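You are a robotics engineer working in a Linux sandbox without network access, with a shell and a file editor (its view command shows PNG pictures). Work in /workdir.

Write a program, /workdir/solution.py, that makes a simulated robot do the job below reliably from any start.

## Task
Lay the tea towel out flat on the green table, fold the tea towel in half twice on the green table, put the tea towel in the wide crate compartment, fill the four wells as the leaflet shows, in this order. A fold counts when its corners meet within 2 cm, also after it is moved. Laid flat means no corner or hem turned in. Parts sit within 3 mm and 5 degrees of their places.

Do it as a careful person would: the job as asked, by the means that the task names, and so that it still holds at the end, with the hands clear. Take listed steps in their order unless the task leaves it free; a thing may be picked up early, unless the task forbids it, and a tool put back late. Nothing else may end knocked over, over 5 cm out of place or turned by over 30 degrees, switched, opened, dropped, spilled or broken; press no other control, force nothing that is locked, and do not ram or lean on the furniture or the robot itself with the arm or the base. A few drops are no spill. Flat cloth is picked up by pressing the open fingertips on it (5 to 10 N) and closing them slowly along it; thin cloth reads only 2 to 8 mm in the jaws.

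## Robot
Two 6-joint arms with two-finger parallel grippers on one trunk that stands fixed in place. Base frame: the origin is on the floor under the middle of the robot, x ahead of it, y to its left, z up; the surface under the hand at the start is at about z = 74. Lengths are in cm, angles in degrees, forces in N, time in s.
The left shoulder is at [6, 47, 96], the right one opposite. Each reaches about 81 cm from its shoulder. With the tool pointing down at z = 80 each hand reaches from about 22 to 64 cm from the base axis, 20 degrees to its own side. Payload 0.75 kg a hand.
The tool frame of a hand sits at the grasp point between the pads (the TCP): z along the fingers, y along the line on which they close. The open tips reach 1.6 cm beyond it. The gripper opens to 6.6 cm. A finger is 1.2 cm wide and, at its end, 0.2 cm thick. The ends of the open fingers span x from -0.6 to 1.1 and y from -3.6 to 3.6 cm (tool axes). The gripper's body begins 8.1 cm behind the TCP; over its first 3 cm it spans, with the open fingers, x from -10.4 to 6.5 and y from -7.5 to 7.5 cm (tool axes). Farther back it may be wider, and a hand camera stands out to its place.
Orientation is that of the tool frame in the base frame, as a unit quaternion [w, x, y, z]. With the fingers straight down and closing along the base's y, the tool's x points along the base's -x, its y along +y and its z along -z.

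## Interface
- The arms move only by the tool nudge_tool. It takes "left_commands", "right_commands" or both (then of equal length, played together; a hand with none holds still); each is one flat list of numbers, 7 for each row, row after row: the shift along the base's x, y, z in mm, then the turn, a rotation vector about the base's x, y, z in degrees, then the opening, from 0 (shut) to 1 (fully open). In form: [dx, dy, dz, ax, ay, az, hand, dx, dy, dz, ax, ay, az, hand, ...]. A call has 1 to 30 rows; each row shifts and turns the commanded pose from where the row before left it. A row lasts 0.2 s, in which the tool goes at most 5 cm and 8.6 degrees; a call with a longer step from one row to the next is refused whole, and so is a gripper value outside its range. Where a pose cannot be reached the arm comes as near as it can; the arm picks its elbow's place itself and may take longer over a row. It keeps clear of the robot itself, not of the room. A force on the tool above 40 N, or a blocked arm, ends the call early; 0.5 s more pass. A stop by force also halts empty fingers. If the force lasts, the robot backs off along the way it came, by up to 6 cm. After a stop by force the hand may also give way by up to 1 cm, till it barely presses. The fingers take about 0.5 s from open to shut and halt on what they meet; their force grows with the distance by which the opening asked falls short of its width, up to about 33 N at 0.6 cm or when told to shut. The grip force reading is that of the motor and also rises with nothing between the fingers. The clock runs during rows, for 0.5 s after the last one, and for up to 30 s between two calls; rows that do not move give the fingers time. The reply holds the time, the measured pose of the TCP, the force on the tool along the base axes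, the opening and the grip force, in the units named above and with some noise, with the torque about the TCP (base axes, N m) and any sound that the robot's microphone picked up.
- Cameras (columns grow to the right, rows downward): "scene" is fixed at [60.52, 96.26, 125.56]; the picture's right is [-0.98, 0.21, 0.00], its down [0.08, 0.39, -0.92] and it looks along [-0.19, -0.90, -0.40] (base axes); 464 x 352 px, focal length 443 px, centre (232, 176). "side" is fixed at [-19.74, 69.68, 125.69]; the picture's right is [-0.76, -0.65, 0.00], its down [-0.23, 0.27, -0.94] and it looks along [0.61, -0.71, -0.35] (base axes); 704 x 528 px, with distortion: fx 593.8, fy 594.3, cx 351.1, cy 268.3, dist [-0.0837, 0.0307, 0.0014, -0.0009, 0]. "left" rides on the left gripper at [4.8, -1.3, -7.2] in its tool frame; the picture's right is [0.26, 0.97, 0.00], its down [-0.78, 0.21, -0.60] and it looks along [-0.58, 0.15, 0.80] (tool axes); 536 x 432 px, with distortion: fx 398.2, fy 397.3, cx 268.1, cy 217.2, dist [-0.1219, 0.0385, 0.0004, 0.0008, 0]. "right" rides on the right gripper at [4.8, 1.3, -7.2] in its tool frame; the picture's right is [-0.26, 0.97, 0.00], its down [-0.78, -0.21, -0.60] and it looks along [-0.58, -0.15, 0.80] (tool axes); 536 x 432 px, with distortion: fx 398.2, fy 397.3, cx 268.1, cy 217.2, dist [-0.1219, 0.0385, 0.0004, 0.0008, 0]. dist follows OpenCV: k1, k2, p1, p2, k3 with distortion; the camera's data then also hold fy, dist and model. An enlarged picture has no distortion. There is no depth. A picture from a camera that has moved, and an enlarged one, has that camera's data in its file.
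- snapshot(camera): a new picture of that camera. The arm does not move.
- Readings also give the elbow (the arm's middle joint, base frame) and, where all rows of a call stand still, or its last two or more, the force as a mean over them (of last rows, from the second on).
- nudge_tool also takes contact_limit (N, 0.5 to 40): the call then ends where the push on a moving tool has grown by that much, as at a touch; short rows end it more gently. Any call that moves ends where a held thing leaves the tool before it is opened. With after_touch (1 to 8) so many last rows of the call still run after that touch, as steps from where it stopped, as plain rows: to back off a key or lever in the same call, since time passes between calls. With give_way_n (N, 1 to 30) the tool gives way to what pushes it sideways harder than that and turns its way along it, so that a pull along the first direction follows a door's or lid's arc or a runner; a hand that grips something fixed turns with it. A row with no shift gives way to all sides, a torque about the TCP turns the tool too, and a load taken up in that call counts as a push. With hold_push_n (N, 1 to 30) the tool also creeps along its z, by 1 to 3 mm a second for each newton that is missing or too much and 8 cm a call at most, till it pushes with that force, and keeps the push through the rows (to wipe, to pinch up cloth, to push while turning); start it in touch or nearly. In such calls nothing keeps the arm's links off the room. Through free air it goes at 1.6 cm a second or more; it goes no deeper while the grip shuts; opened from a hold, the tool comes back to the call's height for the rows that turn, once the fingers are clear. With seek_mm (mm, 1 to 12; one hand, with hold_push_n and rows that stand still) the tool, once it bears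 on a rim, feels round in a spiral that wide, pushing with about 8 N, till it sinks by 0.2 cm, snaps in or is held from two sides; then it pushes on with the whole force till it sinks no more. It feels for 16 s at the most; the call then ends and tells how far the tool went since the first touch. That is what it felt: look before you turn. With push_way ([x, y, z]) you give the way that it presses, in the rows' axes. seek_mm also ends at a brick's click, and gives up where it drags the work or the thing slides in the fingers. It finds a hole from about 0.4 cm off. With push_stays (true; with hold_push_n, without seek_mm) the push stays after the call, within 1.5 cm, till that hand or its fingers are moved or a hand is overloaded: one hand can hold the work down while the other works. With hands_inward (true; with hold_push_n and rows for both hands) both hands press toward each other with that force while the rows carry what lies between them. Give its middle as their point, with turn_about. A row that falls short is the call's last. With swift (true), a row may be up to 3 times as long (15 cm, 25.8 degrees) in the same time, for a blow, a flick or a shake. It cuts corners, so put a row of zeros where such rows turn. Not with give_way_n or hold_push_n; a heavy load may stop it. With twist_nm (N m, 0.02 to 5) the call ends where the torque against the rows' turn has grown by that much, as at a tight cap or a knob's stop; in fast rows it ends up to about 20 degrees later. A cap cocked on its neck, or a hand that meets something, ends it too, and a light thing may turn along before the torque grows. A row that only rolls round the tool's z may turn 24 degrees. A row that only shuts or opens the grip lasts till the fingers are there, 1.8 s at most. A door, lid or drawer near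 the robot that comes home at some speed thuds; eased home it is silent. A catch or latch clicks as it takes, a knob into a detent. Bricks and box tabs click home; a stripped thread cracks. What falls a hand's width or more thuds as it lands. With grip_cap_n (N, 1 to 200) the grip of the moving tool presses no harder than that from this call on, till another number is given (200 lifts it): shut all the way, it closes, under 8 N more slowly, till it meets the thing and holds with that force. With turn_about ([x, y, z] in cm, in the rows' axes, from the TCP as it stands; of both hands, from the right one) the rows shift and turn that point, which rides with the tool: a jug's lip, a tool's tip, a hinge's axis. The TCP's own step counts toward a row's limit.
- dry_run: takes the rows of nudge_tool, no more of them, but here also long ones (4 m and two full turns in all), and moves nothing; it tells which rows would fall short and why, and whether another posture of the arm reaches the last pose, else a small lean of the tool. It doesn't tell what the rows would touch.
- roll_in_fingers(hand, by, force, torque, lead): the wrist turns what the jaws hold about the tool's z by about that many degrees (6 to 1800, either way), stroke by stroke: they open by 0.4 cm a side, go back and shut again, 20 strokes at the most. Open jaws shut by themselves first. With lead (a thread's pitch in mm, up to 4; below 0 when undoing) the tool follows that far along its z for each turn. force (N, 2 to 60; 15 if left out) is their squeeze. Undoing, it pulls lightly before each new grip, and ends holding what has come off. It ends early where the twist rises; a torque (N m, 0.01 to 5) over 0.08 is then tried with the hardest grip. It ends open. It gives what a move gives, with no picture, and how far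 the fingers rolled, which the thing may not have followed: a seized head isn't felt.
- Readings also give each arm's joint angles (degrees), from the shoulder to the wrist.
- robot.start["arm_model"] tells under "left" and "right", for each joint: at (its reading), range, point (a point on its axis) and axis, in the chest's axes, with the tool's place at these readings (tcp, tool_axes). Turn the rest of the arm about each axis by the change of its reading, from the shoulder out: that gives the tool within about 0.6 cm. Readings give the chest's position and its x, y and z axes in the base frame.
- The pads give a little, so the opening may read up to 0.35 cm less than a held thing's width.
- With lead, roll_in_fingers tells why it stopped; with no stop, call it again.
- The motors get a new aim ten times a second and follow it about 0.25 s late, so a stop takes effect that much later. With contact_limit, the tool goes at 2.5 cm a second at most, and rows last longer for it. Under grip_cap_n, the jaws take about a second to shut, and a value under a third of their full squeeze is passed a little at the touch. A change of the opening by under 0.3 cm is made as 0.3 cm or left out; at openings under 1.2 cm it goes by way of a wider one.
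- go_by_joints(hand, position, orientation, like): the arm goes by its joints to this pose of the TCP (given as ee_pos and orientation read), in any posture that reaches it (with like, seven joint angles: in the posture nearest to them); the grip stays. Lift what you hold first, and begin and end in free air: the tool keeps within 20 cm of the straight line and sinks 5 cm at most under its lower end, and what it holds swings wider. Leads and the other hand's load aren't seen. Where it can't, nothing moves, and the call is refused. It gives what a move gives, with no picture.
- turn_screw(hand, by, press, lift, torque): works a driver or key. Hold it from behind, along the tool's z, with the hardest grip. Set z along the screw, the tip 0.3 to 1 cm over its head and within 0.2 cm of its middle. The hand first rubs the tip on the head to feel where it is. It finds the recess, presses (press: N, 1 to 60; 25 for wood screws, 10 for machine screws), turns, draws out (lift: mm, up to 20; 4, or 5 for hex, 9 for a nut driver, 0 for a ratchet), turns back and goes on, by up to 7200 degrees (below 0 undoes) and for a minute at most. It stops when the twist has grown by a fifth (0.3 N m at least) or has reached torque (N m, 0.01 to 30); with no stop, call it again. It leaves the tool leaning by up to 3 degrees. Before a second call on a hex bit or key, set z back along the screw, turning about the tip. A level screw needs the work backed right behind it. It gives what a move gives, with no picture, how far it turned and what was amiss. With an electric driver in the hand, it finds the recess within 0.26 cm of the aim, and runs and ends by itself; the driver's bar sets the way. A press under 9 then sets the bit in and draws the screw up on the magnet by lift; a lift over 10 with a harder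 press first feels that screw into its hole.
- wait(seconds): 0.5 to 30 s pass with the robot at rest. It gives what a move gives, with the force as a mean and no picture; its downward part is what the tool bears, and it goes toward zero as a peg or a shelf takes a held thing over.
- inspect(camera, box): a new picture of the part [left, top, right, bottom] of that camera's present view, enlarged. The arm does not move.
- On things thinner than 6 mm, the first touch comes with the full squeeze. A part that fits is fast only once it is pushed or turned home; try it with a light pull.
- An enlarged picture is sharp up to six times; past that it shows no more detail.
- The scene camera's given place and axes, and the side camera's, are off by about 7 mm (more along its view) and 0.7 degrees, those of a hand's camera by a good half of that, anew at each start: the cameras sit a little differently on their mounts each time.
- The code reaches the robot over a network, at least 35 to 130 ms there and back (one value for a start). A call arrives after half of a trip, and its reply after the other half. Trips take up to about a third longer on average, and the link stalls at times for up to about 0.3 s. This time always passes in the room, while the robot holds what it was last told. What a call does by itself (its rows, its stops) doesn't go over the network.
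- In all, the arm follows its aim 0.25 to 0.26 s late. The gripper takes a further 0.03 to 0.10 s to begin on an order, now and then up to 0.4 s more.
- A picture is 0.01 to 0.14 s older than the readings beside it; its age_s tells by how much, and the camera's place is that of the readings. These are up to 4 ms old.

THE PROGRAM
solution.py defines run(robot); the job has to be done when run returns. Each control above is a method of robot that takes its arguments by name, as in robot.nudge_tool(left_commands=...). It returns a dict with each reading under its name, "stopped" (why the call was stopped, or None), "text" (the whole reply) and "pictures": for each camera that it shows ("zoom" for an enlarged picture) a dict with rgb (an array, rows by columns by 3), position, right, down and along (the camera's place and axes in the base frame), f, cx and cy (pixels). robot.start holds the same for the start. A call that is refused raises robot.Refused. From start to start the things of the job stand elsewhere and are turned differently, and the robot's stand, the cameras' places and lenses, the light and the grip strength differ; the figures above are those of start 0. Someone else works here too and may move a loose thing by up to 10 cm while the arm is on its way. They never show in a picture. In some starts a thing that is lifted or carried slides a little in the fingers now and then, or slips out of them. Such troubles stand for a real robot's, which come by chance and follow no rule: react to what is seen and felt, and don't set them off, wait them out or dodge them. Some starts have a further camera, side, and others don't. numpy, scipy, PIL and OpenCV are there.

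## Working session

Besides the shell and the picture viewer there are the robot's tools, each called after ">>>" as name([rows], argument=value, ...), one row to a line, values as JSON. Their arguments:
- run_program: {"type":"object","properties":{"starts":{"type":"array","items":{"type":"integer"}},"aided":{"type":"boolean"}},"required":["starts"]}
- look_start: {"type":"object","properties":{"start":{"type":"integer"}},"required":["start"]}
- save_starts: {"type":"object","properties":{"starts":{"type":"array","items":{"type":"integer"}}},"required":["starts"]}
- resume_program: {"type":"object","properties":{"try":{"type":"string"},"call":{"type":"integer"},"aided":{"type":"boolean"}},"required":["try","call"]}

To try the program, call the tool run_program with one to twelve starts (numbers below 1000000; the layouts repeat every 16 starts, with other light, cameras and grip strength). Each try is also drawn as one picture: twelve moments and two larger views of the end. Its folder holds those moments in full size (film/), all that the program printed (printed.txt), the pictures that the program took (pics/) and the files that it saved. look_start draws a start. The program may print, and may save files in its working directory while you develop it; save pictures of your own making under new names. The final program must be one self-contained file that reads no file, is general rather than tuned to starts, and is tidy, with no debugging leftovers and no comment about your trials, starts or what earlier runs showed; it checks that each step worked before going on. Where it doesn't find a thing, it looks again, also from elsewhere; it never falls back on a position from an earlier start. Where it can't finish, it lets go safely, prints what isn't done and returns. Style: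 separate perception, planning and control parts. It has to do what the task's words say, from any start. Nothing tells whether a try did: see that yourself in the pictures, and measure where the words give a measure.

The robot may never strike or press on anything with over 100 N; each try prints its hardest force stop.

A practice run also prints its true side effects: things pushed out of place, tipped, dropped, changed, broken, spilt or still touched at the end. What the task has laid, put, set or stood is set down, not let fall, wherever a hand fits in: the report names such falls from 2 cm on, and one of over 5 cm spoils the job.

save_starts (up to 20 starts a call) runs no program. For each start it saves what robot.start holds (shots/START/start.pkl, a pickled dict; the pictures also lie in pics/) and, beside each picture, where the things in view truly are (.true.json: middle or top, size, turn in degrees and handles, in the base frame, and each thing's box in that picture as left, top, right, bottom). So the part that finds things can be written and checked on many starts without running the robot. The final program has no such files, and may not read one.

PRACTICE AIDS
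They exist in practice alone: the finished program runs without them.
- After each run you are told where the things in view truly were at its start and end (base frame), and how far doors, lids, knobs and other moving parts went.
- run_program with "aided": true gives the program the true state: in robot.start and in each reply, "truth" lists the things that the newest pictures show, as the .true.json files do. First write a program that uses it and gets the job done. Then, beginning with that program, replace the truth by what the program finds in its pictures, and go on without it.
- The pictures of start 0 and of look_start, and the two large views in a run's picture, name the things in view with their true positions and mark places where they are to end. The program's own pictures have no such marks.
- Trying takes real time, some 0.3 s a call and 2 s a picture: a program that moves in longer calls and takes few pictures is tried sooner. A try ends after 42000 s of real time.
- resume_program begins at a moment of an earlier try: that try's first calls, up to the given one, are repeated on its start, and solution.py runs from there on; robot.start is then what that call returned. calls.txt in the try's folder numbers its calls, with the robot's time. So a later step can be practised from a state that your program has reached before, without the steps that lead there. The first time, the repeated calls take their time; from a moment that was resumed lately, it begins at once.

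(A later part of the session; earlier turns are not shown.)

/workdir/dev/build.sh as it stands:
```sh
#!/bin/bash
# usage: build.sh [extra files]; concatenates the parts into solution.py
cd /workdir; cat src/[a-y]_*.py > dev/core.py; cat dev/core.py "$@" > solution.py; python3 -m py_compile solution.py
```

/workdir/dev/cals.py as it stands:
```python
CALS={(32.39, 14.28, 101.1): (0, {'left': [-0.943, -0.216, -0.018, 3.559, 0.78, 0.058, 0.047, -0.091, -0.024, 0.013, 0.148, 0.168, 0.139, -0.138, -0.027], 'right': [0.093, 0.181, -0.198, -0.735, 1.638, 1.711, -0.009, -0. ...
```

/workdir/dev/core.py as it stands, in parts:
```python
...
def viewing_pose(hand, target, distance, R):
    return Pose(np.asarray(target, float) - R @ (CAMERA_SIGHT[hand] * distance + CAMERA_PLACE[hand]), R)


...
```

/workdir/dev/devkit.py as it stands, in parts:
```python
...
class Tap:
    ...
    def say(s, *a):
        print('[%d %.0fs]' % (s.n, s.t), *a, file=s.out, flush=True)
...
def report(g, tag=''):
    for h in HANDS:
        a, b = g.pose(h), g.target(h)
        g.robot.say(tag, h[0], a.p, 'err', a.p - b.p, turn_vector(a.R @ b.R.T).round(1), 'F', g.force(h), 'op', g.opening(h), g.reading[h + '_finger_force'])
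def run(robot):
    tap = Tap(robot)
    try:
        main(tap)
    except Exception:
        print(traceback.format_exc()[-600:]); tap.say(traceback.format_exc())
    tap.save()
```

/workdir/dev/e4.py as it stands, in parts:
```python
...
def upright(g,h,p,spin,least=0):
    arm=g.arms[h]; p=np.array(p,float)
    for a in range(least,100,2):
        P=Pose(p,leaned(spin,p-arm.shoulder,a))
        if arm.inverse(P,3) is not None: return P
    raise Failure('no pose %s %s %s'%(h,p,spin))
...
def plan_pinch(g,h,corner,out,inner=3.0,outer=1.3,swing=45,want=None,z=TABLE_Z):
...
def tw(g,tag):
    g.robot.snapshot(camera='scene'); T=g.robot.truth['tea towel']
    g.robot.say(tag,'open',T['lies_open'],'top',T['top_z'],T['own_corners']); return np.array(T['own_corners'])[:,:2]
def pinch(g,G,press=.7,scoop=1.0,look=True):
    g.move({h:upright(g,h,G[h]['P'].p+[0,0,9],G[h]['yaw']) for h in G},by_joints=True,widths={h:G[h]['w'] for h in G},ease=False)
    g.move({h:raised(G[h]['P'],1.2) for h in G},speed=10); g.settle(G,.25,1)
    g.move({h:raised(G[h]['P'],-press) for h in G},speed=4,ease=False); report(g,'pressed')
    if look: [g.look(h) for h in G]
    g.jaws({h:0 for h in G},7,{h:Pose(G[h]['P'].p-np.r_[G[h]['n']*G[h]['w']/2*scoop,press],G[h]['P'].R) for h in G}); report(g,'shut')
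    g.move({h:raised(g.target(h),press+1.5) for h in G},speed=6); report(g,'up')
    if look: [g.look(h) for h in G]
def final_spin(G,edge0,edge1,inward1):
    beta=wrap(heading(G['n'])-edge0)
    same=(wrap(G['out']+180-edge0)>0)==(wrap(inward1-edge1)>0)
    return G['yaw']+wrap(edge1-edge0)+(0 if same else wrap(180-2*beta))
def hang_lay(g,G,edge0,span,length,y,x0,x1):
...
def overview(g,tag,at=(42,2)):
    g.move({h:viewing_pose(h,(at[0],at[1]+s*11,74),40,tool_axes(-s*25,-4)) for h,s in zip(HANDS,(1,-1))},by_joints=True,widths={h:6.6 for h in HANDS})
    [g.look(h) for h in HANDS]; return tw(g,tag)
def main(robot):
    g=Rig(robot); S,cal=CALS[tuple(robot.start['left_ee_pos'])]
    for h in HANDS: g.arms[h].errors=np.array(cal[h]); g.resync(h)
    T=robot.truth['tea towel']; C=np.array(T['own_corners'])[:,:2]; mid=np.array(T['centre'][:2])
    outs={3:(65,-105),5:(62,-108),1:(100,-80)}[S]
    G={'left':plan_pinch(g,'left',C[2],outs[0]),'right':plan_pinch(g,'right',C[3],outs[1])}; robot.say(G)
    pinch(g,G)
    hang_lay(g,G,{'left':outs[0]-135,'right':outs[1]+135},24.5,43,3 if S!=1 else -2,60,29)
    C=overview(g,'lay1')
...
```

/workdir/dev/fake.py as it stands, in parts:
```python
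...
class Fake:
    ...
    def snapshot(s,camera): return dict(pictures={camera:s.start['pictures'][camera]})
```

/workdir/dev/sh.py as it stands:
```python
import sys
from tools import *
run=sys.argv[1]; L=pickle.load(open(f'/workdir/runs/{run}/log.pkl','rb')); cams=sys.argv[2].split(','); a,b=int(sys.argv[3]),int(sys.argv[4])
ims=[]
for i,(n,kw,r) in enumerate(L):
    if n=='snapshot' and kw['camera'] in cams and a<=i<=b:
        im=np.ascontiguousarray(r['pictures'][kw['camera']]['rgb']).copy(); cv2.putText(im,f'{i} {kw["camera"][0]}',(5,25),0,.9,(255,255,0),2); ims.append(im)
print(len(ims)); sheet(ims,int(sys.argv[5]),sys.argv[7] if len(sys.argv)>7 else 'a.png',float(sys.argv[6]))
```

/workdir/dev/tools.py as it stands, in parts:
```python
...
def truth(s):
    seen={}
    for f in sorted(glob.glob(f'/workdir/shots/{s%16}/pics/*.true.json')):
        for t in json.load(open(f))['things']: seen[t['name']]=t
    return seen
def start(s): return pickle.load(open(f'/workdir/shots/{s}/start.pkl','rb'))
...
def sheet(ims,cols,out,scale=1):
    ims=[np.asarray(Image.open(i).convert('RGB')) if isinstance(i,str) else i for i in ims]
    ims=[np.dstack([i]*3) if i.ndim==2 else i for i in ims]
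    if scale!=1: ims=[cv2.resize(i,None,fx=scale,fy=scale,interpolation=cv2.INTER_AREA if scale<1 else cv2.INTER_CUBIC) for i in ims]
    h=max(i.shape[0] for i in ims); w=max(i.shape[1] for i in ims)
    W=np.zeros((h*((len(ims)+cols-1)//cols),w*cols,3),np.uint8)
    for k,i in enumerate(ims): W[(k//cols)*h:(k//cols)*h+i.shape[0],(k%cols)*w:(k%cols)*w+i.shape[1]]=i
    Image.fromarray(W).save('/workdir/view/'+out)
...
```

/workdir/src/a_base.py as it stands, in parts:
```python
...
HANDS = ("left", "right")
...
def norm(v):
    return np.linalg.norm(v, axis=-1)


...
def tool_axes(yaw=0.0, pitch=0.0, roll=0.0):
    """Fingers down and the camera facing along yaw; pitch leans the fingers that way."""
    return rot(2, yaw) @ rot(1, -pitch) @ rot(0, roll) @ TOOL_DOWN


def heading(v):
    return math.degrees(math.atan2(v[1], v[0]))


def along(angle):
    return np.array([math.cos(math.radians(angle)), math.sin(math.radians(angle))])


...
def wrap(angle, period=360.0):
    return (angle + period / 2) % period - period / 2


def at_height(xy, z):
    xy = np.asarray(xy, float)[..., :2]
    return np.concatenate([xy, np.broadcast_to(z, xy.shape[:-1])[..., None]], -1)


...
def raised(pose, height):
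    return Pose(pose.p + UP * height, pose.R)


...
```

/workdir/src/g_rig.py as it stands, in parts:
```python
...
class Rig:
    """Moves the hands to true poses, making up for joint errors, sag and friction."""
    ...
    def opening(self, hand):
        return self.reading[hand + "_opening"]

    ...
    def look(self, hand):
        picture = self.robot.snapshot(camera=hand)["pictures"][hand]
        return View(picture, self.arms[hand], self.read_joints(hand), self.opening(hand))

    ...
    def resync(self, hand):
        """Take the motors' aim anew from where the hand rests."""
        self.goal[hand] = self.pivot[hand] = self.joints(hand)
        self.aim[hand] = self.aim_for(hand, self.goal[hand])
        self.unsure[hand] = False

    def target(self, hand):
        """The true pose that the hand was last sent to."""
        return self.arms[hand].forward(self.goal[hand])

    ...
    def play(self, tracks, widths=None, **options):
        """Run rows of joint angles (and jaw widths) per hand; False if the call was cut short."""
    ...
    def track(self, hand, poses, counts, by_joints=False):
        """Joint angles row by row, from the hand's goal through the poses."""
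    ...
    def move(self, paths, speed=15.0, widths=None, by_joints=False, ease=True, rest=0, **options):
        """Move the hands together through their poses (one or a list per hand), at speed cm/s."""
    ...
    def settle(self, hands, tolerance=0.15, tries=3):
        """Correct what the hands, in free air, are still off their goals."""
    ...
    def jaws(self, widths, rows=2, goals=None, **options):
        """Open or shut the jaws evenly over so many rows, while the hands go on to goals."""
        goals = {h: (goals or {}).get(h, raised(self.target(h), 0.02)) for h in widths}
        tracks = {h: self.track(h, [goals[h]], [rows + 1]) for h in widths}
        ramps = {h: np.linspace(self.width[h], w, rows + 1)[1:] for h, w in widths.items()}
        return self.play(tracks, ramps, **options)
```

View /workdir/view/a.png

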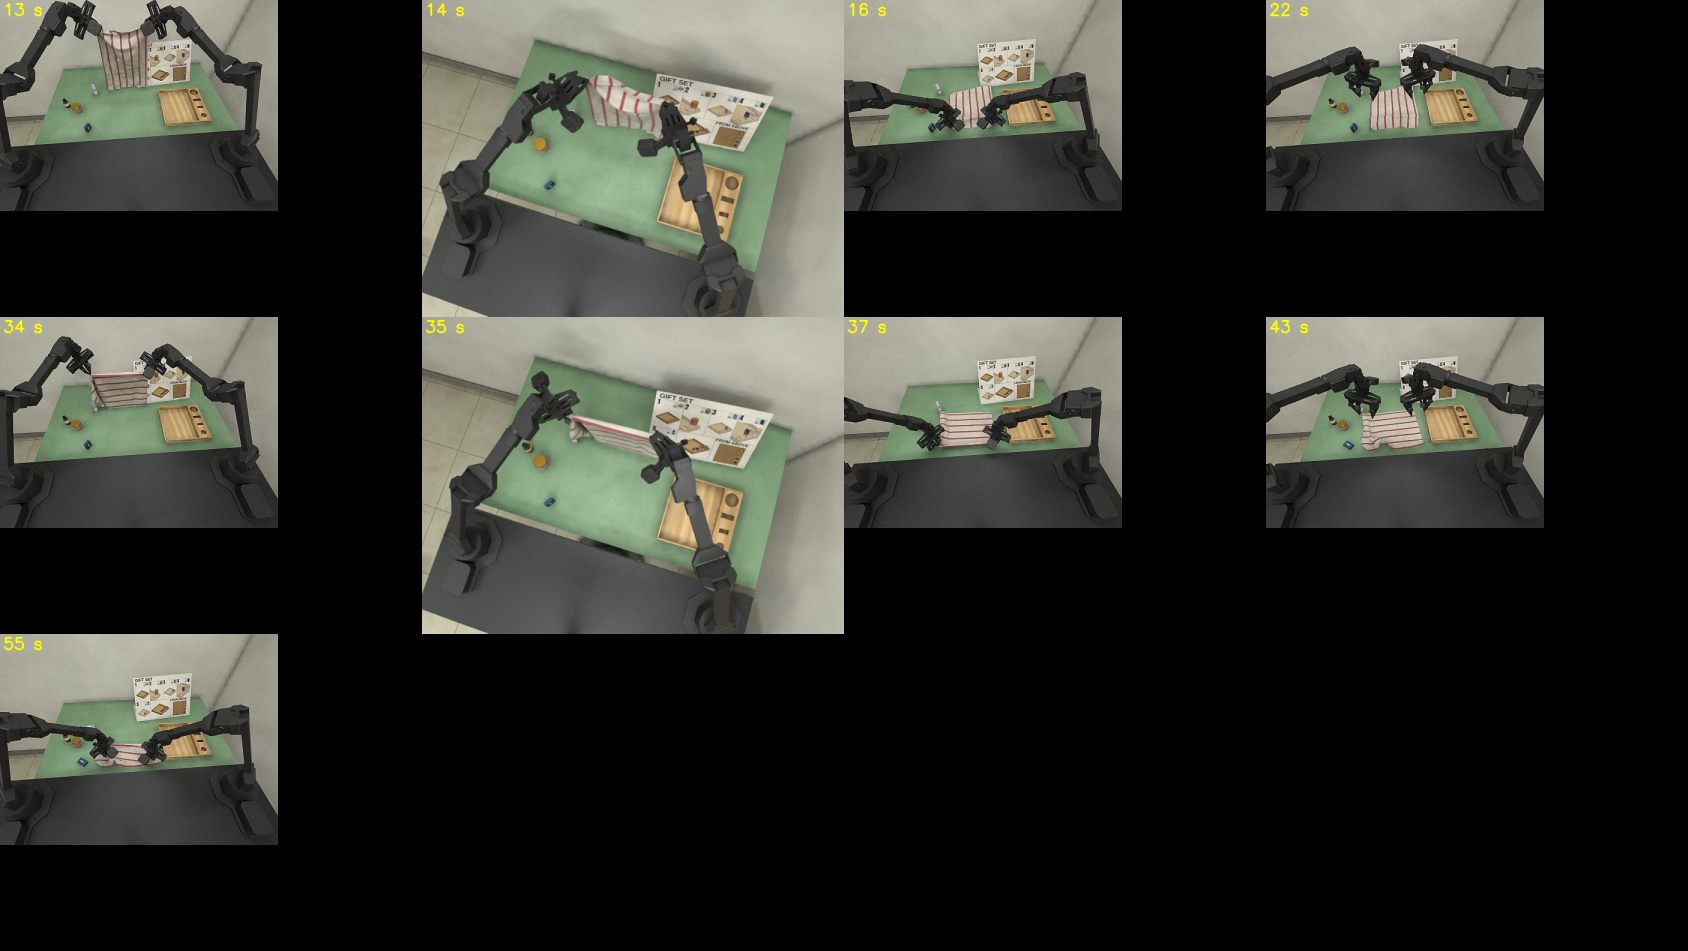

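View /workdir/view/b.png

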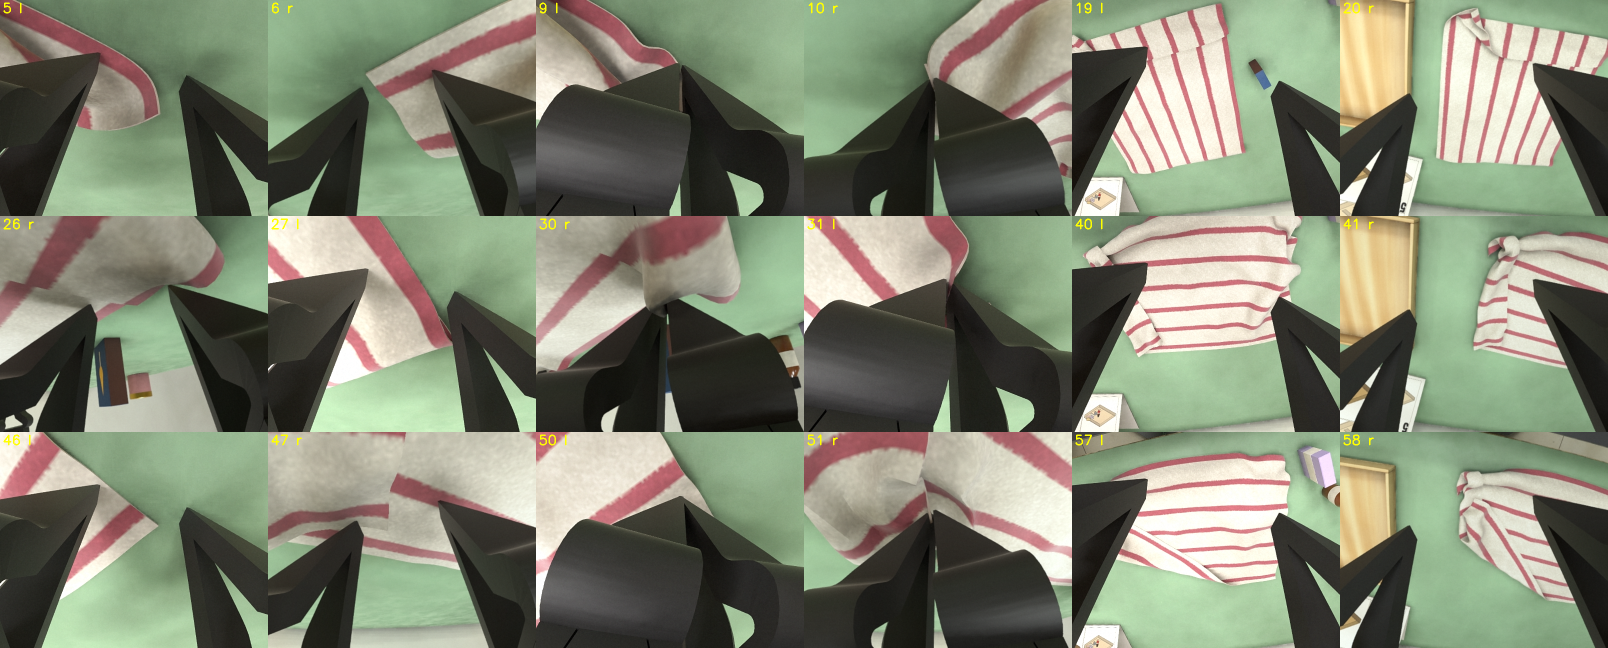

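```bash
cd /workdir; for s in 3 5; do grep -E 'pressed|shut' runs/006_start$s/dev.txt | head -12 | cut -c1-170; done; grep -E "'yaw'" runs/006_start5/dev.txt | sed -E 's/np.float64|np.int64|array//g' | cut -c1-260 | head -6; grep -E 'dz|shut' runs/005_start2/dev.txt | grep ' r ' | cut -c1-150
```

```text
[4 7s] pressed l [55.07 12.99 75.69] err [-0.22 -0.47  0.75] [-0.4 -0.1 -0.2] F [-10.8   8.3   9.4] op 4.28 0.2
[4 7s] pressed r [ 47.44 -11.17  75.66] err [0.27 0.07 0.76] [ 0.4 -0.7 -0.1] F [0.  0.9 9. ] op 4.28 0.1
[7 9s] shut l [54.87 11.5  75.68] err [ 0.48 -0.01  0.74] [-0.8 -0.6  0.3] F [-8.2  8.3  7.6] op 0.18 24.6
[7 9s] shut r [48.25 -9.11 75.69] err [0.54 0.05 0.79] [ 0.6 -0.7 -0.2] F [-8.7 -8.6  8.1] op 0.18 24.7
[26 40s] pressed l [57.63 16.45 75.83] err [ 0.01 -0.03  0.89] [-0.1 -0.4 -0.2] F [-12.5   7.   12. ] op 4.3 0.0
[26 40s] pressed r [29.74 16.24 76.02] err [0.25 0.51 0.91] [ 1.  -0.5  0.1] F [ -3.9 -11.3   6.4] op 4.1 0.0
[29 42s] shut l [56.75 15.43 75.87] err [0.66 0.47 0.92] [-0.2 -1.1  0.5] F [ 9.8 -4.   2.1] op 0.52 2.4
[29 42s] shut r [30.85 15.4  75.97] err [-0.43  0.69  0.86] [ 0.8 -0.3  0.6] F [ 4.4 15.7 -1.4] op 0.18 25.1
[47 70s] pressed l [55.23 19.8  75.66] err [ 0.43 -0.11  0.76] [-0.1 -0.6  0.4] F [-9.6  6.3  8.1] op 4.28 0.5
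[47 70s] pressed r [ 55.36 -11.17  75.77] err [-0.08 -0.11  0.79] [0.1 0.4 0.5] F [-11.7  -6.6  11.7] op 4.28 0.1
[50 73s] shut l [53.75 18.32 75.73] err [ 0.44 -0.04  0.83] [-0.2 -0.9  0.2] F [ 5.1 -1.6 -0.3] op 0.18 24.6
[50 73s] shut r [54.39 -9.97 75.76] err [ 0.51 -0.39  0.78] [ 0.1 -0.5 -0.2] F [14.2  7.7  1.3] op 0.22 24.4
[4 7s] pressed l [59.77 19.17 76.01] err [ 0.3  -0.14  1.03] [-0.6 -0.9 -0.2] F [-2.1  0.4  8.8] op 4.29 0.0
[4 7s] pressed r [51.85 -4.06 76.04] err [0.29 0.58 0.99] [ 1.3 -1.   0.6] F [-8.  -7.4  5.5] op 3.7 0.0
[7 10s] shut l [59.5  18.22 76.02] err [1.03 0.8  1.04] [-0.5 -1.4  0.7] F [1.5 1.8 9.9] op 0.53 3.6
[7 10s] shut r [51.48 -2.87 76.05] err [0.77 0.13 1.  ] [ 1.  -1.1 -0.1] F [-10.2 -12.5   5.8] op 0.48 3.7
[25 38s] pressed l [59.53 17.06 75.92] err [ 0.37 -0.18  0.94] [-0.5 -0.9 -0.2] F [-12.9   5.7   8.2] op 4.31 0.1
[25 38s] pressed r [33.55 16.19 76.04] err [0.1  0.39 0.93] [ 0.8 -0.6 -0. ] F [ -4.9 -13.    8.6] op 4.09 0.2
[28 41s] shut l [58.46 15.94 76.01] err [0.79 0.26 1.03] [-0.6 -1.3  0.6] F [15.7 -7.3  2.4] op 0.26 4.4
[28 41s] shut r [34.98 15.46 75.94] err [-0.26  0.65  0.83] [ 1.2 -0.7  0.4] F [ 5.8 15.4 -1. ] op 0.22 21.5
[45 68s] pressed l [54.21 30.11 75.82] err [0.23 0.13 0.92] [ 0.1 -0.5 -0.1] F [-6.8  1.9 16.7] op 4.33 0.1
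[45 68s] pressed r [50.23  1.34 76.13] err [0.52 0.27 1.04] [ 0.6 -1.3  0. ] F [ -8.4 -10.1   8.8] op 4.29 0.1
[48 71s] shut l [53.12 29.   75.86] err [0.85 0.32 0.96] [-0.4 -1.7  0.1] F [ 9.1 -1.   4. ] op 0.0 17.1
[48 71s] shut r [49.41  2.54 76.1 ] err [ 1.01 -0.24  1.  ] [ 0.7 -1.5 -0.7] F [ -7.3 -12.4   7.9] op 0.4 3.2
       [-0.1 ,  0.  , -0.99]])), 'yaw': (-28.0), 'n': ([0.47, 0.88]), 'w': (4.3), 'at': ([58.39, 17.45]), 'corner': ([59.8, 20.1]), 'out': 62, 'pitch': 6, 'sw': (0)}, 'right': {'P': Pose(p=([51.56, -4.64, 75.74]), R=([[-0.87, -0.45,  0.19],
       [-0.21,  0.  , -0.98]])), 'yaw': (27.0), 'n': ([ 0.45, -0.89]), 'w': (3.7), 'at': ([50.8 , -2.96]), 'corner': ([50.5, -5.8]), 'out': -108, 'pitch': 12, 'sw': (45)}}
       [-0.54,  0.  , -0.84]])), 'yaw': (61.07686152060262), 'n': ([-0.88,  0.48]), 'w': (4.1), 'at': ([35.56, 15.39]), 'corner': ([33.1, 17.4]), 'out': 136.07686152060262, 'pitch': 33, 'sw': (15)}, 'left': {'P': Pose(p=([59.17, 17.23, 75.68]), R=([[-0.72,  0.
       [-0.1 ,  0.  , -0.99]])), 'yaw': (-43.92313847939738), 'n': ([0.69, 0.72]), 'w': (4.3), 'at': ([57.62, 15.74]), 'corner': ([59.7, 17.9]), 'out': 46.07686152060261, 'pitch': 6, 'sw': (0)}}
       [ 0.  ,  0.  , -1.  ]])), 'yaw': (-52.56970505481782), 'n': ([0.79, 0.61]), 'w': (4.3), 'at': ([52.12, 28.88]), 'corner': ([54.5, 30.7]), 'out': 37.43029494518218, 'pitch': 0, 'sw': (0)}, 'right': {'P': Pose(p=([49.71,  1.07, 75.8 ]), R=([[-0.74, -0.61,
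       [-0.36,  0.  , -0.93]])), 'yaw': (37.4302949451822), 'n': ([ 0.61, -0.79]), 'w': (4.3), 'at': ([48.68,  2.98]), 'corner': ([50.5,  0.6]), 'out': -52.56970505481782, 'pitch': 21, 'sw': (0)}}
[38 37s] dz 0.6 r [34.65 -7.7  76.84] err [0.12 0.28 0.64] [ 0.9 -0.6 -0.2] F [0.3 1.8 3. ] op 4.0 0.0
[39 38s] dz 0.3 r [34.61 -7.75 76.5 ] err [0.09 0.23 0.6 ] [ 0.7 -0.4 -0.3] F [ 0.2 -1.1  2.3] op 4.0 0.1
[40 40s] dz 0.0 r [34.63 -7.72 76.16] err [0.11 0.26 0.56] [ 0.8 -0.5 -0.4] F [-0.5 -0.8  2.2] op 4.0 0.1
[41 41s] dz -0.3 r [34.61 -7.75 75.82] err [0.09 0.23 0.52] [ 0.7 -0.4 -0.4] F [-0.7 -1.8  2.5] op 4.0 0.0
[42 42s] dz -0.6 r [34.68 -7.72 75.78] err [0.15 0.27 0.78] [ 0.8 -0.6 -0.6] F [-4.2 -6.7  5.8] op 4.0 0.1
[43 58s] shut r [34.78 -7.72 75.74] err [0.25 0.27 0.74] [ 0.7 -0.5 -1. ] F [-1.8 -3.5  6.8] op 0.0 25.4
```

```bash
cd /workdir; python3 - <<'E'
s=open('dev/e4.py').read()
a=s.index('def pinch(g'); b=s.index('def final_spin'); c=s.index('def main(')
pinch='''def pinch(g,G,push=7,look=True,rows=6,above=9):
    g.move({h:upright(g,h,G[h]['P'].p+[0,0,above],G[h]['yaw']) for h in G},by_joints=True,widths={h:G[h]['w'] for h in G},ease=False)
    g.move({h:raised(G[h]['P'],1.2) for h in G},speed=10); g.settle(G,.25,1)
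    g.move({h:raised(G[h]['P'],-.3) for h in G},speed=5,ease=False); report(g,'touch')
    tracks={h:g.track(h,[raised(g.target(h),-.03)],[rows+7]) for h in G}
    g.play(tracks,{h:[G[h]['w']]*4+list(np.linspace(G[h]['w'],0,rows+1)[1:]) for h in G},hold_push_n=push,push_way=[0,0,-1]); report(g,'shut'); g.robot.say(g.reading['text'][-300:] if g.robot.n<9 else '')
    g.move({h:raised(g.target(h),2.8) for h in G},speed=6); report(g,'up')
    for h in G: g.resync(h)
    if look: [g.look(h) for h in G]
    return all(g.opening(h)>.08 for h in G)
'''
open('dev/cl.py','w').write(s[:a]+pinch+s[b:c]+'''def begin(robot):
    g=Rig(robot); S,cal=CALS[tuple(robot.start['left_ee_pos'])]
    for h in HANDS: g.arms[h].errors=np.array(cal[h]); g.resync(h)
    return g,S
def both(g,tag):
    if 'side' in g.robot.start['pictures']: g.robot.snapshot(camera='side')
    return tw(g,tag)
''')
E
cat > dev/e5.py <<'E'
def main(robot):
    g,S=begin(robot); s={'left':1,'right':-1}
    T=robot.truth['tea towel']; C=np.array(T['own_corners'])[:,:2]
    outs={3:(65,-105),5:(62,-108),15:(62,-100)}[S]
    G={'left':plan_pinch(g,'left',C[2],outs[0]),'right':plan_pinch(g,'right',C[3],outs[1])}
    pinch(g,G)
    edge0={'left':outs[0]-135,'right':outs[1]+135}; y=-3; span=25.5; x0=28; top=120
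    spin={h:final_spin(G[h],edge0[h],-90*s[h],-135*s[h]) for h in G}; robot.say('spin',spin)
    now={h:g.target(h).p for h in G}; mid=(now['left']+now['right'])/2; d=now['left']-now['right']; a0=heading(d); half=min(norm(d[:2])/2,span/2); path={h:[] for h in G}
    for t in np.linspace(0,1,11)[1:]:
        c=at_height(mid[:2]+(np.array([x0,y])-mid[:2])*t**2,mid[2]+(top-mid[2])*min(1,t*1.3))
        for h in G: path[h].append(upright(g,h,c+np.r_[along(a0+wrap(90-a0)*t)*(half+(span/2-half)*t)*s[h],0],G[h]['yaw']+(spin[h]-G[h]['yaw'])*t))
    g.move(path,speed=15,rest=4,by_joints=True); both(g,'hang')
    g.move({h:[upright(g,h,[x0+24*t,y+s[h]*span/2,top-21*t],spin[h]) for t in np.linspace(0,1,6)[1:]] for h in G},speed=12,by_joints=True); both(g,'half laid')
    g.jaws({'right':6.6})
    g.move({'right':[raised(upright(g,'right',[52,-26,101],spin['right']),0),viewing_pose('right',(30,4,74),34,tool_axes(70,12))]},by_joints=True); g.look('right'); C=both(g,'let go')
    e=heading(C[0]-C[1]); R=plan_pinch(g,'right',C[1],e+225); robot.say(R)
    if not pinch(g,{'right':R}): return
    y=6; span=40; x0=60; x1=28.5; top=106.5
    spinL=spin['left']+0; G2={'left':dict(G['left'],yaw=spin['left'],n=along(heading(G['left']['n'])+spin['left']-G['left']['yaw']),out=45),'right':R}
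    hang_lay(g,G2,{'left':180,'right':e+90},span,29.5,y,x0,x1)
    overview(g,'lay2')
E
dev/build.sh dev/devkit.py dev/cals.py dev/cl.py dev/e5.py; cd dev; cat > t9.py <<'E'
from fake import *
import os; os.chdir('/tmp')
for n in(3,5,15):
    sol.tw=lambda g,tag:np.array([(28,-18),(28,12),(50,10),(50,-16)],float)
    f=Fake(n); sol.run(f); print(n,f.t); print(*[l for l in open('/tmp/dev.txt') if 'spin' in l])
E
python3 t9.py
```

```text
3 53.0
[7 10s] spin {'left': np.float64(-45.0), 'right': np.float64(45.0)}
 [21 35s] spin {'left': np.float64(45.0), 'right': np.float64(135.0)}

5 53.199999999999996
[7 10s] spin {'left': np.float64(-45.0), 'right': np.float64(90.0)}
 [21 35s] spin {'left': np.float64(45.0), 'right': np.float64(135.0)}

15 53.199999999999996
[7 10s] spin {'left': np.float64(-45.0), 'right': np.float64(45.0)}
 [21 35s] spin {'left': np.float64(45.0), 'right': np.float64(135.0)}
```

>>> run_program(starts=[3,5,15], aided=true)

```text
start 3: the program ran to its end; ended at 46 s after 26 calls; force stops 0; side effects: none; picture: runs/007_start3/film.png
truly, at the start (base frame, cm): tea towel middle [43.0, 4.9, 75.8], its own corners [[34.0, 12.2, 74.1], [42.1, 11.3, 74.1], [55.5, 14.3, 74.1], [46.7, -12.0, 74.1]], 29% lying open; green table top [55.0, -4.0, 74.0], turned 90.0 degrees; wide crate compartment top [42.0, -30.5, 74.5], turned -90.0 degrees; candle tin middle [43.8, 35.1, 76.8], turned 0.0 degrees; wax melt bar middle [58.6, 25.3, 77.7], turned -157.0 degrees; blue matchbox middle [29.1, 26.2, 76.8], turned 148.0 degrees; small oil bottle middle [48.1, 42.6, 77.8], turned -111.0 degrees; gift crate middle [42.0, -34.0, 75.8], turned -90.0 degrees
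truly, at the end (base frame, cm): tea towel middle [39.3, -15.6, 75.8], its own corners [[25.6, -11.3, 74.4], [39.0, -8.4, 74.1], [47.6, -8.4, 74.1], [54.0, -4.2, 75.2]], 35% lying open; green table top [55.0, -4.0, 74.0], turned 90.0 degrees; wide crate compartment top [42.0, -30.5, 74.5], turned -90.0 degrees; candle tin middle [43.8, 35.1, 76.8], turned 0.0 degrees; wax melt bar middle [58.6, 25.3, 77.7], turned -157.0 degrees; blue matchbox middle [29.1, 26.2, 76.8], turned 148.0 degrees; small oil bottle middle [48.1, 42.6, 77.8], turned -111.0 degrees; gift crate middle [42.0, -34.0, 75.8], turned -90.0 degrees; leaflet middle [74.0, -25.0, 87.3], turned -84.0 degrees

start 5: the program ran to its end; ended at 60 s after 36 calls; force stops 0; side effects: none; picture: runs/007_start5/film.png
truly, at the start (base frame, cm): tea towel middle [46.6, 11.8, 75.9], its own corners [[38.0, 18.8, 74.1], [46.6, 19.0, 74.1], [59.8, 20.1, 76.7], [50.5, -5.8, 74.1]], 28% lying open; green table top [54.9, -4.0, 74.0], turned 90.0 degrees; wide crate compartment top [42.0, -30.5, 74.5], turned -90.0 degrees; candle tin middle [59.0, 48.4, 76.8], turned -82.0 degrees; wax melt bar middle [28.0, 35.3, 77.7], turned -161.0 degrees; blue matchbox middle [40.6, 21.9, 76.8], turned -156.0 degrees; small oil bottle middle [34.4, 40.6, 77.8], turned -174.0 degrees
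truly, at the end (base frame, cm): tea towel middle [41.7, 6.6, 74.4], its own corners [[57.5, -16.2, 74.1], [27.1, -15.0, 74.1], [27.5, 28.7, 75.6], [56.1, 28.9, 74.1]], 96% lying open; green table top [54.9, -4.0, 74.0], turned 90.0 degrees; wide crate compartment top [42.0, -30.5, 74.5], turned -90.0 degrees; candle tin middle [59.0, 48.4, 76.8], turned -82.0 degrees; wax melt bar middle [28.0, 35.3, 77.7], turned -161.0 degrees; blue matchbox middle [36.8, 21.3, 75.8], turned 99.0 degrees; small oil bottle middle [34.4, 40.6, 77.8], turned -174.0 degrees; gift crate middle [42.0, -34.0, 75.8], turned -90.0 degrees

start 15: the program ran to its end; ended at 47 s after 26 calls; force stops 0; side effects: gs towel is still touched; picture: runs/007_start15/film.png
truly, at the start (base frame, cm): tea towel middle [45.0, -0.8, 76.0], its own corners [[33.0, 2.9, 74.1], [43.7, 3.4, 74.1], [57.9, 8.6, 76.3], [47.9, -17.4, 74.1]], 29% lying open; green table top [54.9, -14.0, 74.0], turned 90.0 degrees; wide crate compartment top [42.0, -40.5, 74.5], turned -90.0 degrees; candle tin middle [54.8, 38.6, 76.8], turned -136.0 degrees; wax melt bar middle [32.0, 26.9, 77.7], turned 94.0 degrees; blue matchbox middle [32.5, 8.1, 76.8], turned -162.0 degrees; small oil bottle middle [50.0, 15.7, 77.8], turned -163.0 degrees; gift crate middle [42.0, -44.0, 75.8], turned -90.0 degrees
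truly, at the end (base frame, cm): tea towel middle [44.0, 2.1, 78.5], its own corners [[31.7, -18.1, 74.1], [28.0, 11.1, 74.1], [51.5, 9.7, 99.9], [55.0, -3.2, 74.1]], 50% lying open; green table top [54.9, -14.0, 74.0], turned 90.0 degrees; wide crate compartment top [42.0, -40.5, 74.5], turned -90.0 degrees; candle tin middle [54.8, 38.6, 76.8], turned -136.0 degrees; wax melt bar middle [32.0, 26.9, 77.7], turned 94.0 degrees; small oil bottle middle [50.0, 15.7, 77.8], turned -163.0 degrees
```

```bash
cd /workdir; for s in 3 5 15; do grep -E 'open|up |shut|touch|NOTE|spin|push' runs/007_start$s/dev.txt | cut -c1-190; done; cd dev; python3 sh.py 007_start5 left,right,side 0 99 5 .5; python3 sh.py 007_start3 left,right,side 0 99 5 .5 b.png; python3 sh.py 007_start15 left,right,scene 0 99 5 .5 c.png; python3 -c "
from tools import *
sheet(['../view/a.png','../view/b.png','../view/c.png'][1:],1,'b.png')"
```

```text
[4 7s] touch l [55.58 13.51 75.63] err [0.29 0.05 0.29] [ 0.  -0.4  0.2] F [-7.   6.   4.7] op 4.3 0.1
[4 7s] touch r [ 47.48 -11.09  75.7 ] err [0.32 0.15 0.4 ] [ 0.4 -0.5 -0.3] F [-8.  -6.8  4.4] op 4.28 0.1
[5 15s] shut l [55.95 13.05 75.71] err [ 0.66 -0.41  0.4 ] [-0.9 -1.4  0.3] F [-9.2  5.6  9.6] op 0.0 12.7
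[5 15s] shut r [ 47.88 -10.67  75.7 ] err [0.72 0.58 0.43] [ 1.2 -1.1 -0.4] F [-5.1 -2.8  9.3] op 0.2 23.3
[6 16s] up l [55.44 13.52 77.22] err [ 0.15  0.06 -0.89] [ 0.2 -0.3  0.2] F [ 4.3 -4.8 -4.7] op 0.0 12.9
[6 16s] up r [ 47.56 -10.94  77.61] err [ 0.4   0.31 -0.46] [ 0.5 -0.3 -0.3] F [ 7.9  7.  -5.2] op 0.18 23.5
[8 16s] spin {'left': np.float64(-45.0), 'right': np.float64(45.0)}
[11 22s] hang open 0.14 top 119.0 [[24.4, -13.7, 75.7], [37.6, -10.8, 74.1], [23.1, -18.7, 91.1], [27.1, -16.3, 118.0]]
[14 26s] half laid open 0.28 top 98.3 [[24.0, -13.5, 74.4], [37.5, -10.4, 74.1], [47.3, -8.3, 74.1], [51.2, -16.7, 97.2]]
[19 33s] let go open 0.34 top 79.3 [[24.0, -13.5, 74.3], [37.5, -10.4, 74.1], [47.4, -8.5, 74.2], [53.1, -4.4, 75.2]]
[23 41s] touch l [51.84  9.89 98.62] err [-0.16  0.14 -0.38] [ 0.4  0.9 -0.1] F [-3.7  1.9  0.9] op 0.0 12.7
[23 41s] touch r [ 37.51 -11.07  75.99] err [0.25 0.19 0.69] [ 0.3 -0.3 -0.3] F [-5.7 -6.2 10.3] op 4.34 0.6
[24 45s] shut l [51.84  9.89 98.62] err [-0.16  0.14 -0.38] [ 0.4  0.9 -0.1] F [-2.6  2.2  1.1] op 0.0 12.9
[24 45s] shut r [ 37.85 -10.81  75.95] err [0.59 0.44 0.68] [ 0.9 -0.9 -0.6] F [-0.9 -1.5  9.3] op 0.0 18.8
[25 46s] up l [51.84  9.89 98.62] err [-0.16  0.14 -0.38] [ 0.4  0.9 -0.1] F [-2.4  1.9  1. ] op 0.0 13.1
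[25 46s] up r [ 37.53 -11.14  78.03] err [ 0.26  0.11 -0.04] [ 0.1 -0.1 -0.6] F [ 2.1  3.1 -5.6] op 0.0 18.5
[3 6s] touch l [59.71 19.36 75.98] err [0.23 0.05 0.6 ] [-0.2 -0.4 -0. ] F [-2.9  1.4  7.8] op 4.29 0.0
[3 6s] touch r [51.71 -4.47 76.02] err [0.15 0.18 0.57] [ 0.2 -0.6  0. ] F [-3.5 -5.   7.9] op 3.7 0.1
[4 10s] shut l [59.9  19.14 76.01] err [ 0.43 -0.17  0.66] [-0.6 -1.1 -0.3] F [-3.6  2.1  9.5] op 0.15 19.1
[4 10s] shut r [51.71 -4.04 76.04] err [0.15 0.61 0.62] [ 0.8 -1.3  0.3] F [-5.9 -6.   9.5] op 0.88 18.1
[5 12s] up l [59.38 19.37 77.57] err [-0.09  0.06 -0.58] [ 0.1  0.3 -0.2] F [ 0.1 -1.6 -5.6] op 0.15 19.9
[5 12s] up r [51.04 -4.63 77.17] err [-0.52  0.02 -1.04] [-0.9  0.7  0.5] F [ 3.   4.6 -3.9] op 0.26 4.1
[7 12s] spin {'left': np.float64(-45.0), 'right': np.float64(90.0)}
[10 18s] hang open 0.13 top 121.3 [[24.4, -19.1, 76.3], [25.3, 10.8, 76.7], [27.3, 9.8, 121.3], [28.1, -16.7, 118.0]]
[13 22s] half laid open 0.55 top 100.0 [[28.6, -19.3, 74.1], [29.6, 10.8, 74.1], [51.4, 9.9, 100.0], [52.3, -16.2, 97.2]]
[18 28s] let go open 0.54 top 99.8 [[32.1, -19.5, 74.1], [27.7, 11.5, 74.1], [51.5, 10.0, 99.8], [57.6, -2.4, 74.1]]
[22 35s] touch l [52.08  9.77 98.79] err [ 0.08  0.02 -0.21] [0.3 0.  0.1] F [ 0.  -0.4  0.8] op 0.15 19.2
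[22 35s] touch r [28.51 10.77 75.93] err [0.02 0.21 0.52] [ 0.4 -0.1  0. ] F [ -5.9 -16.    5.7] op 4.07 0.0
[23 39s] shut l [52.06  9.79 98.73] err [ 0.06  0.04 -0.27] [0.3 0.1 0.1] F [-0.6  0.6  1.4] op 0.15 19.3
[23 39s] shut r [28.89 11.28 75.92] err [0.4  0.72 0.53] [ 1.7 -0.8 -0.1] F [ -4.7 -11.9   9.7] op 0.2 22.1
[24 40s] up l [52.06  9.79 98.73] err [ 0.06  0.04 -0.27] [0.3 0.1 0.2] F [-1.3 -0.2  0.7] op 0.15 20.1
[24 40s] up r [28.5  10.59 77.18] err [ 0.02  0.02 -1.  ] [-0.3 -0.1 -0. ] F [ 1.1  2.3 -3.9] op 0.2 22.0
[25 40s] spin {'left': np.float64(45.0), 'right': np.float64(150.0)}
[27 46s] hang open 0.18 top 106.8 [[66.4, -15.0, 75.5], [60.4, -13.2, 104.4], [59.3, 26.6, 106.8], [59.6, 28.8, 76.7]]
[30 52s] laid open 0.95 top 78.0 [[57.5, -16.2, 74.1], [27.7, -13.9, 75.0], [28.0, 26.4, 78.0], [56.1, 28.9, 74.1]]
[36 60s] lay2 open 0.96 top 77.9 [[57.5, -16.2, 74.1], [27.1, -15.0, 74.1], [27.5, 28.7, 75.6], [56.1, 28.9, 74.1]]
[4 7s] touch l [57.47  7.69 75.9 ] err [ 0.2  -0.28  0.42] [-0.4 -0.4  0.4] F [-11.9   9.8   3.1] op 4.3 0.1
[4 7s] touch r [ 48.44 -16.53  75.66] err [0.14 0.08 0.36] [ 0.3 -0.1 -0.1] F [-3.  -1.8  8. ] op 4.28 0.2
[5 16s] shut l [58.01  6.88 75.68] err [ 0.74 -1.09  0.22] [-1.8 -2.5 -0.2] F [-8.6  8.3 10.2] op 0.17 32.0
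[5 16s] shut r [ 48.5  -16.34  75.66] err [0.2  0.27 0.39] [ 0.7 -0.1 -0.6] F [-2.8 -1.6 11. ] op 0.17 30.8
[6 18s] up l [57.36  7.45 76.94] err [ 0.09 -0.52 -1.31] [-0.5 -1.  -0.2] F [ 15.3 -13.   -3.7] op 0.17 31.7
[6 18s] up r [ 48.18 -16.71  77.62] err [-0.11 -0.1  -0.45] [-0.3  0.6 -0.4] F [ 8.8  5.6 -4.5] op 0.15 30.8
[8 18s] spin {'left': np.float64(-45.0), 'right': np.float64(45.0)}
[11 24s] hang open 0.13 top 121.2 [[23.0, -16.0, 76.1], [28.1, 13.6, 77.8], [27.0, 9.7, 121.2], [27.9, -14.9, 118.5]]
[14 28s] half laid open 0.55 top 100.1 [[26.1, -17.1, 74.1], [30.4, 10.0, 74.6], [51.1, 9.8, 100.1], [52.0, -14.9, 97.8]]
[19 34s] let go open 0.47 top 100.0 [[31.7, -18.1, 74.1], [28.3, 9.5, 74.1], [51.4, 9.7, 100.0], [55.0, -3.2, 74.1]]
[23 41s] touch l [52.03 10.27 98.29] err [ 0.03  0.52 -0.71] [0.6 1.3 0.4] F [-4.8  3.  -0.3] op 0.17 32.0
[23 41s] touch r [28.82  9.07 75.71] err [-0.2   0.02  0.33] [0.2 0.2 0.2] F [-3.4 -9.4  7.4] op 4.26 0.1
[24 44s] shut l [52.05 10.25 98.35] err [ 0.05  0.5  -0.65] [0.6 1.2 0.4] F [-4.6  2.5 -0.7] op 0.17 31.7
[24 44s] shut r [29.28  9.41 75.75] err [0.26 0.36 0.4 ] [ 1.1 -0.5  0.1] F [ 5.9  9.7 10. ] op 0.0 23.4
[25 46s] up l [52.05 10.25 98.35] err [ 0.05  0.5  -0.65] [0.6 1.2 0.4] F [-4.3  2.6 -0.1] op 0.17 32.0
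[25 46s] up r [29.13  9.19 77.87] err [ 0.11  0.15 -0.28] [ 0.6 -0.1  0.1] F [ 6.8 15.3 -4.1] op 0.0 23.4
10
7
7
```

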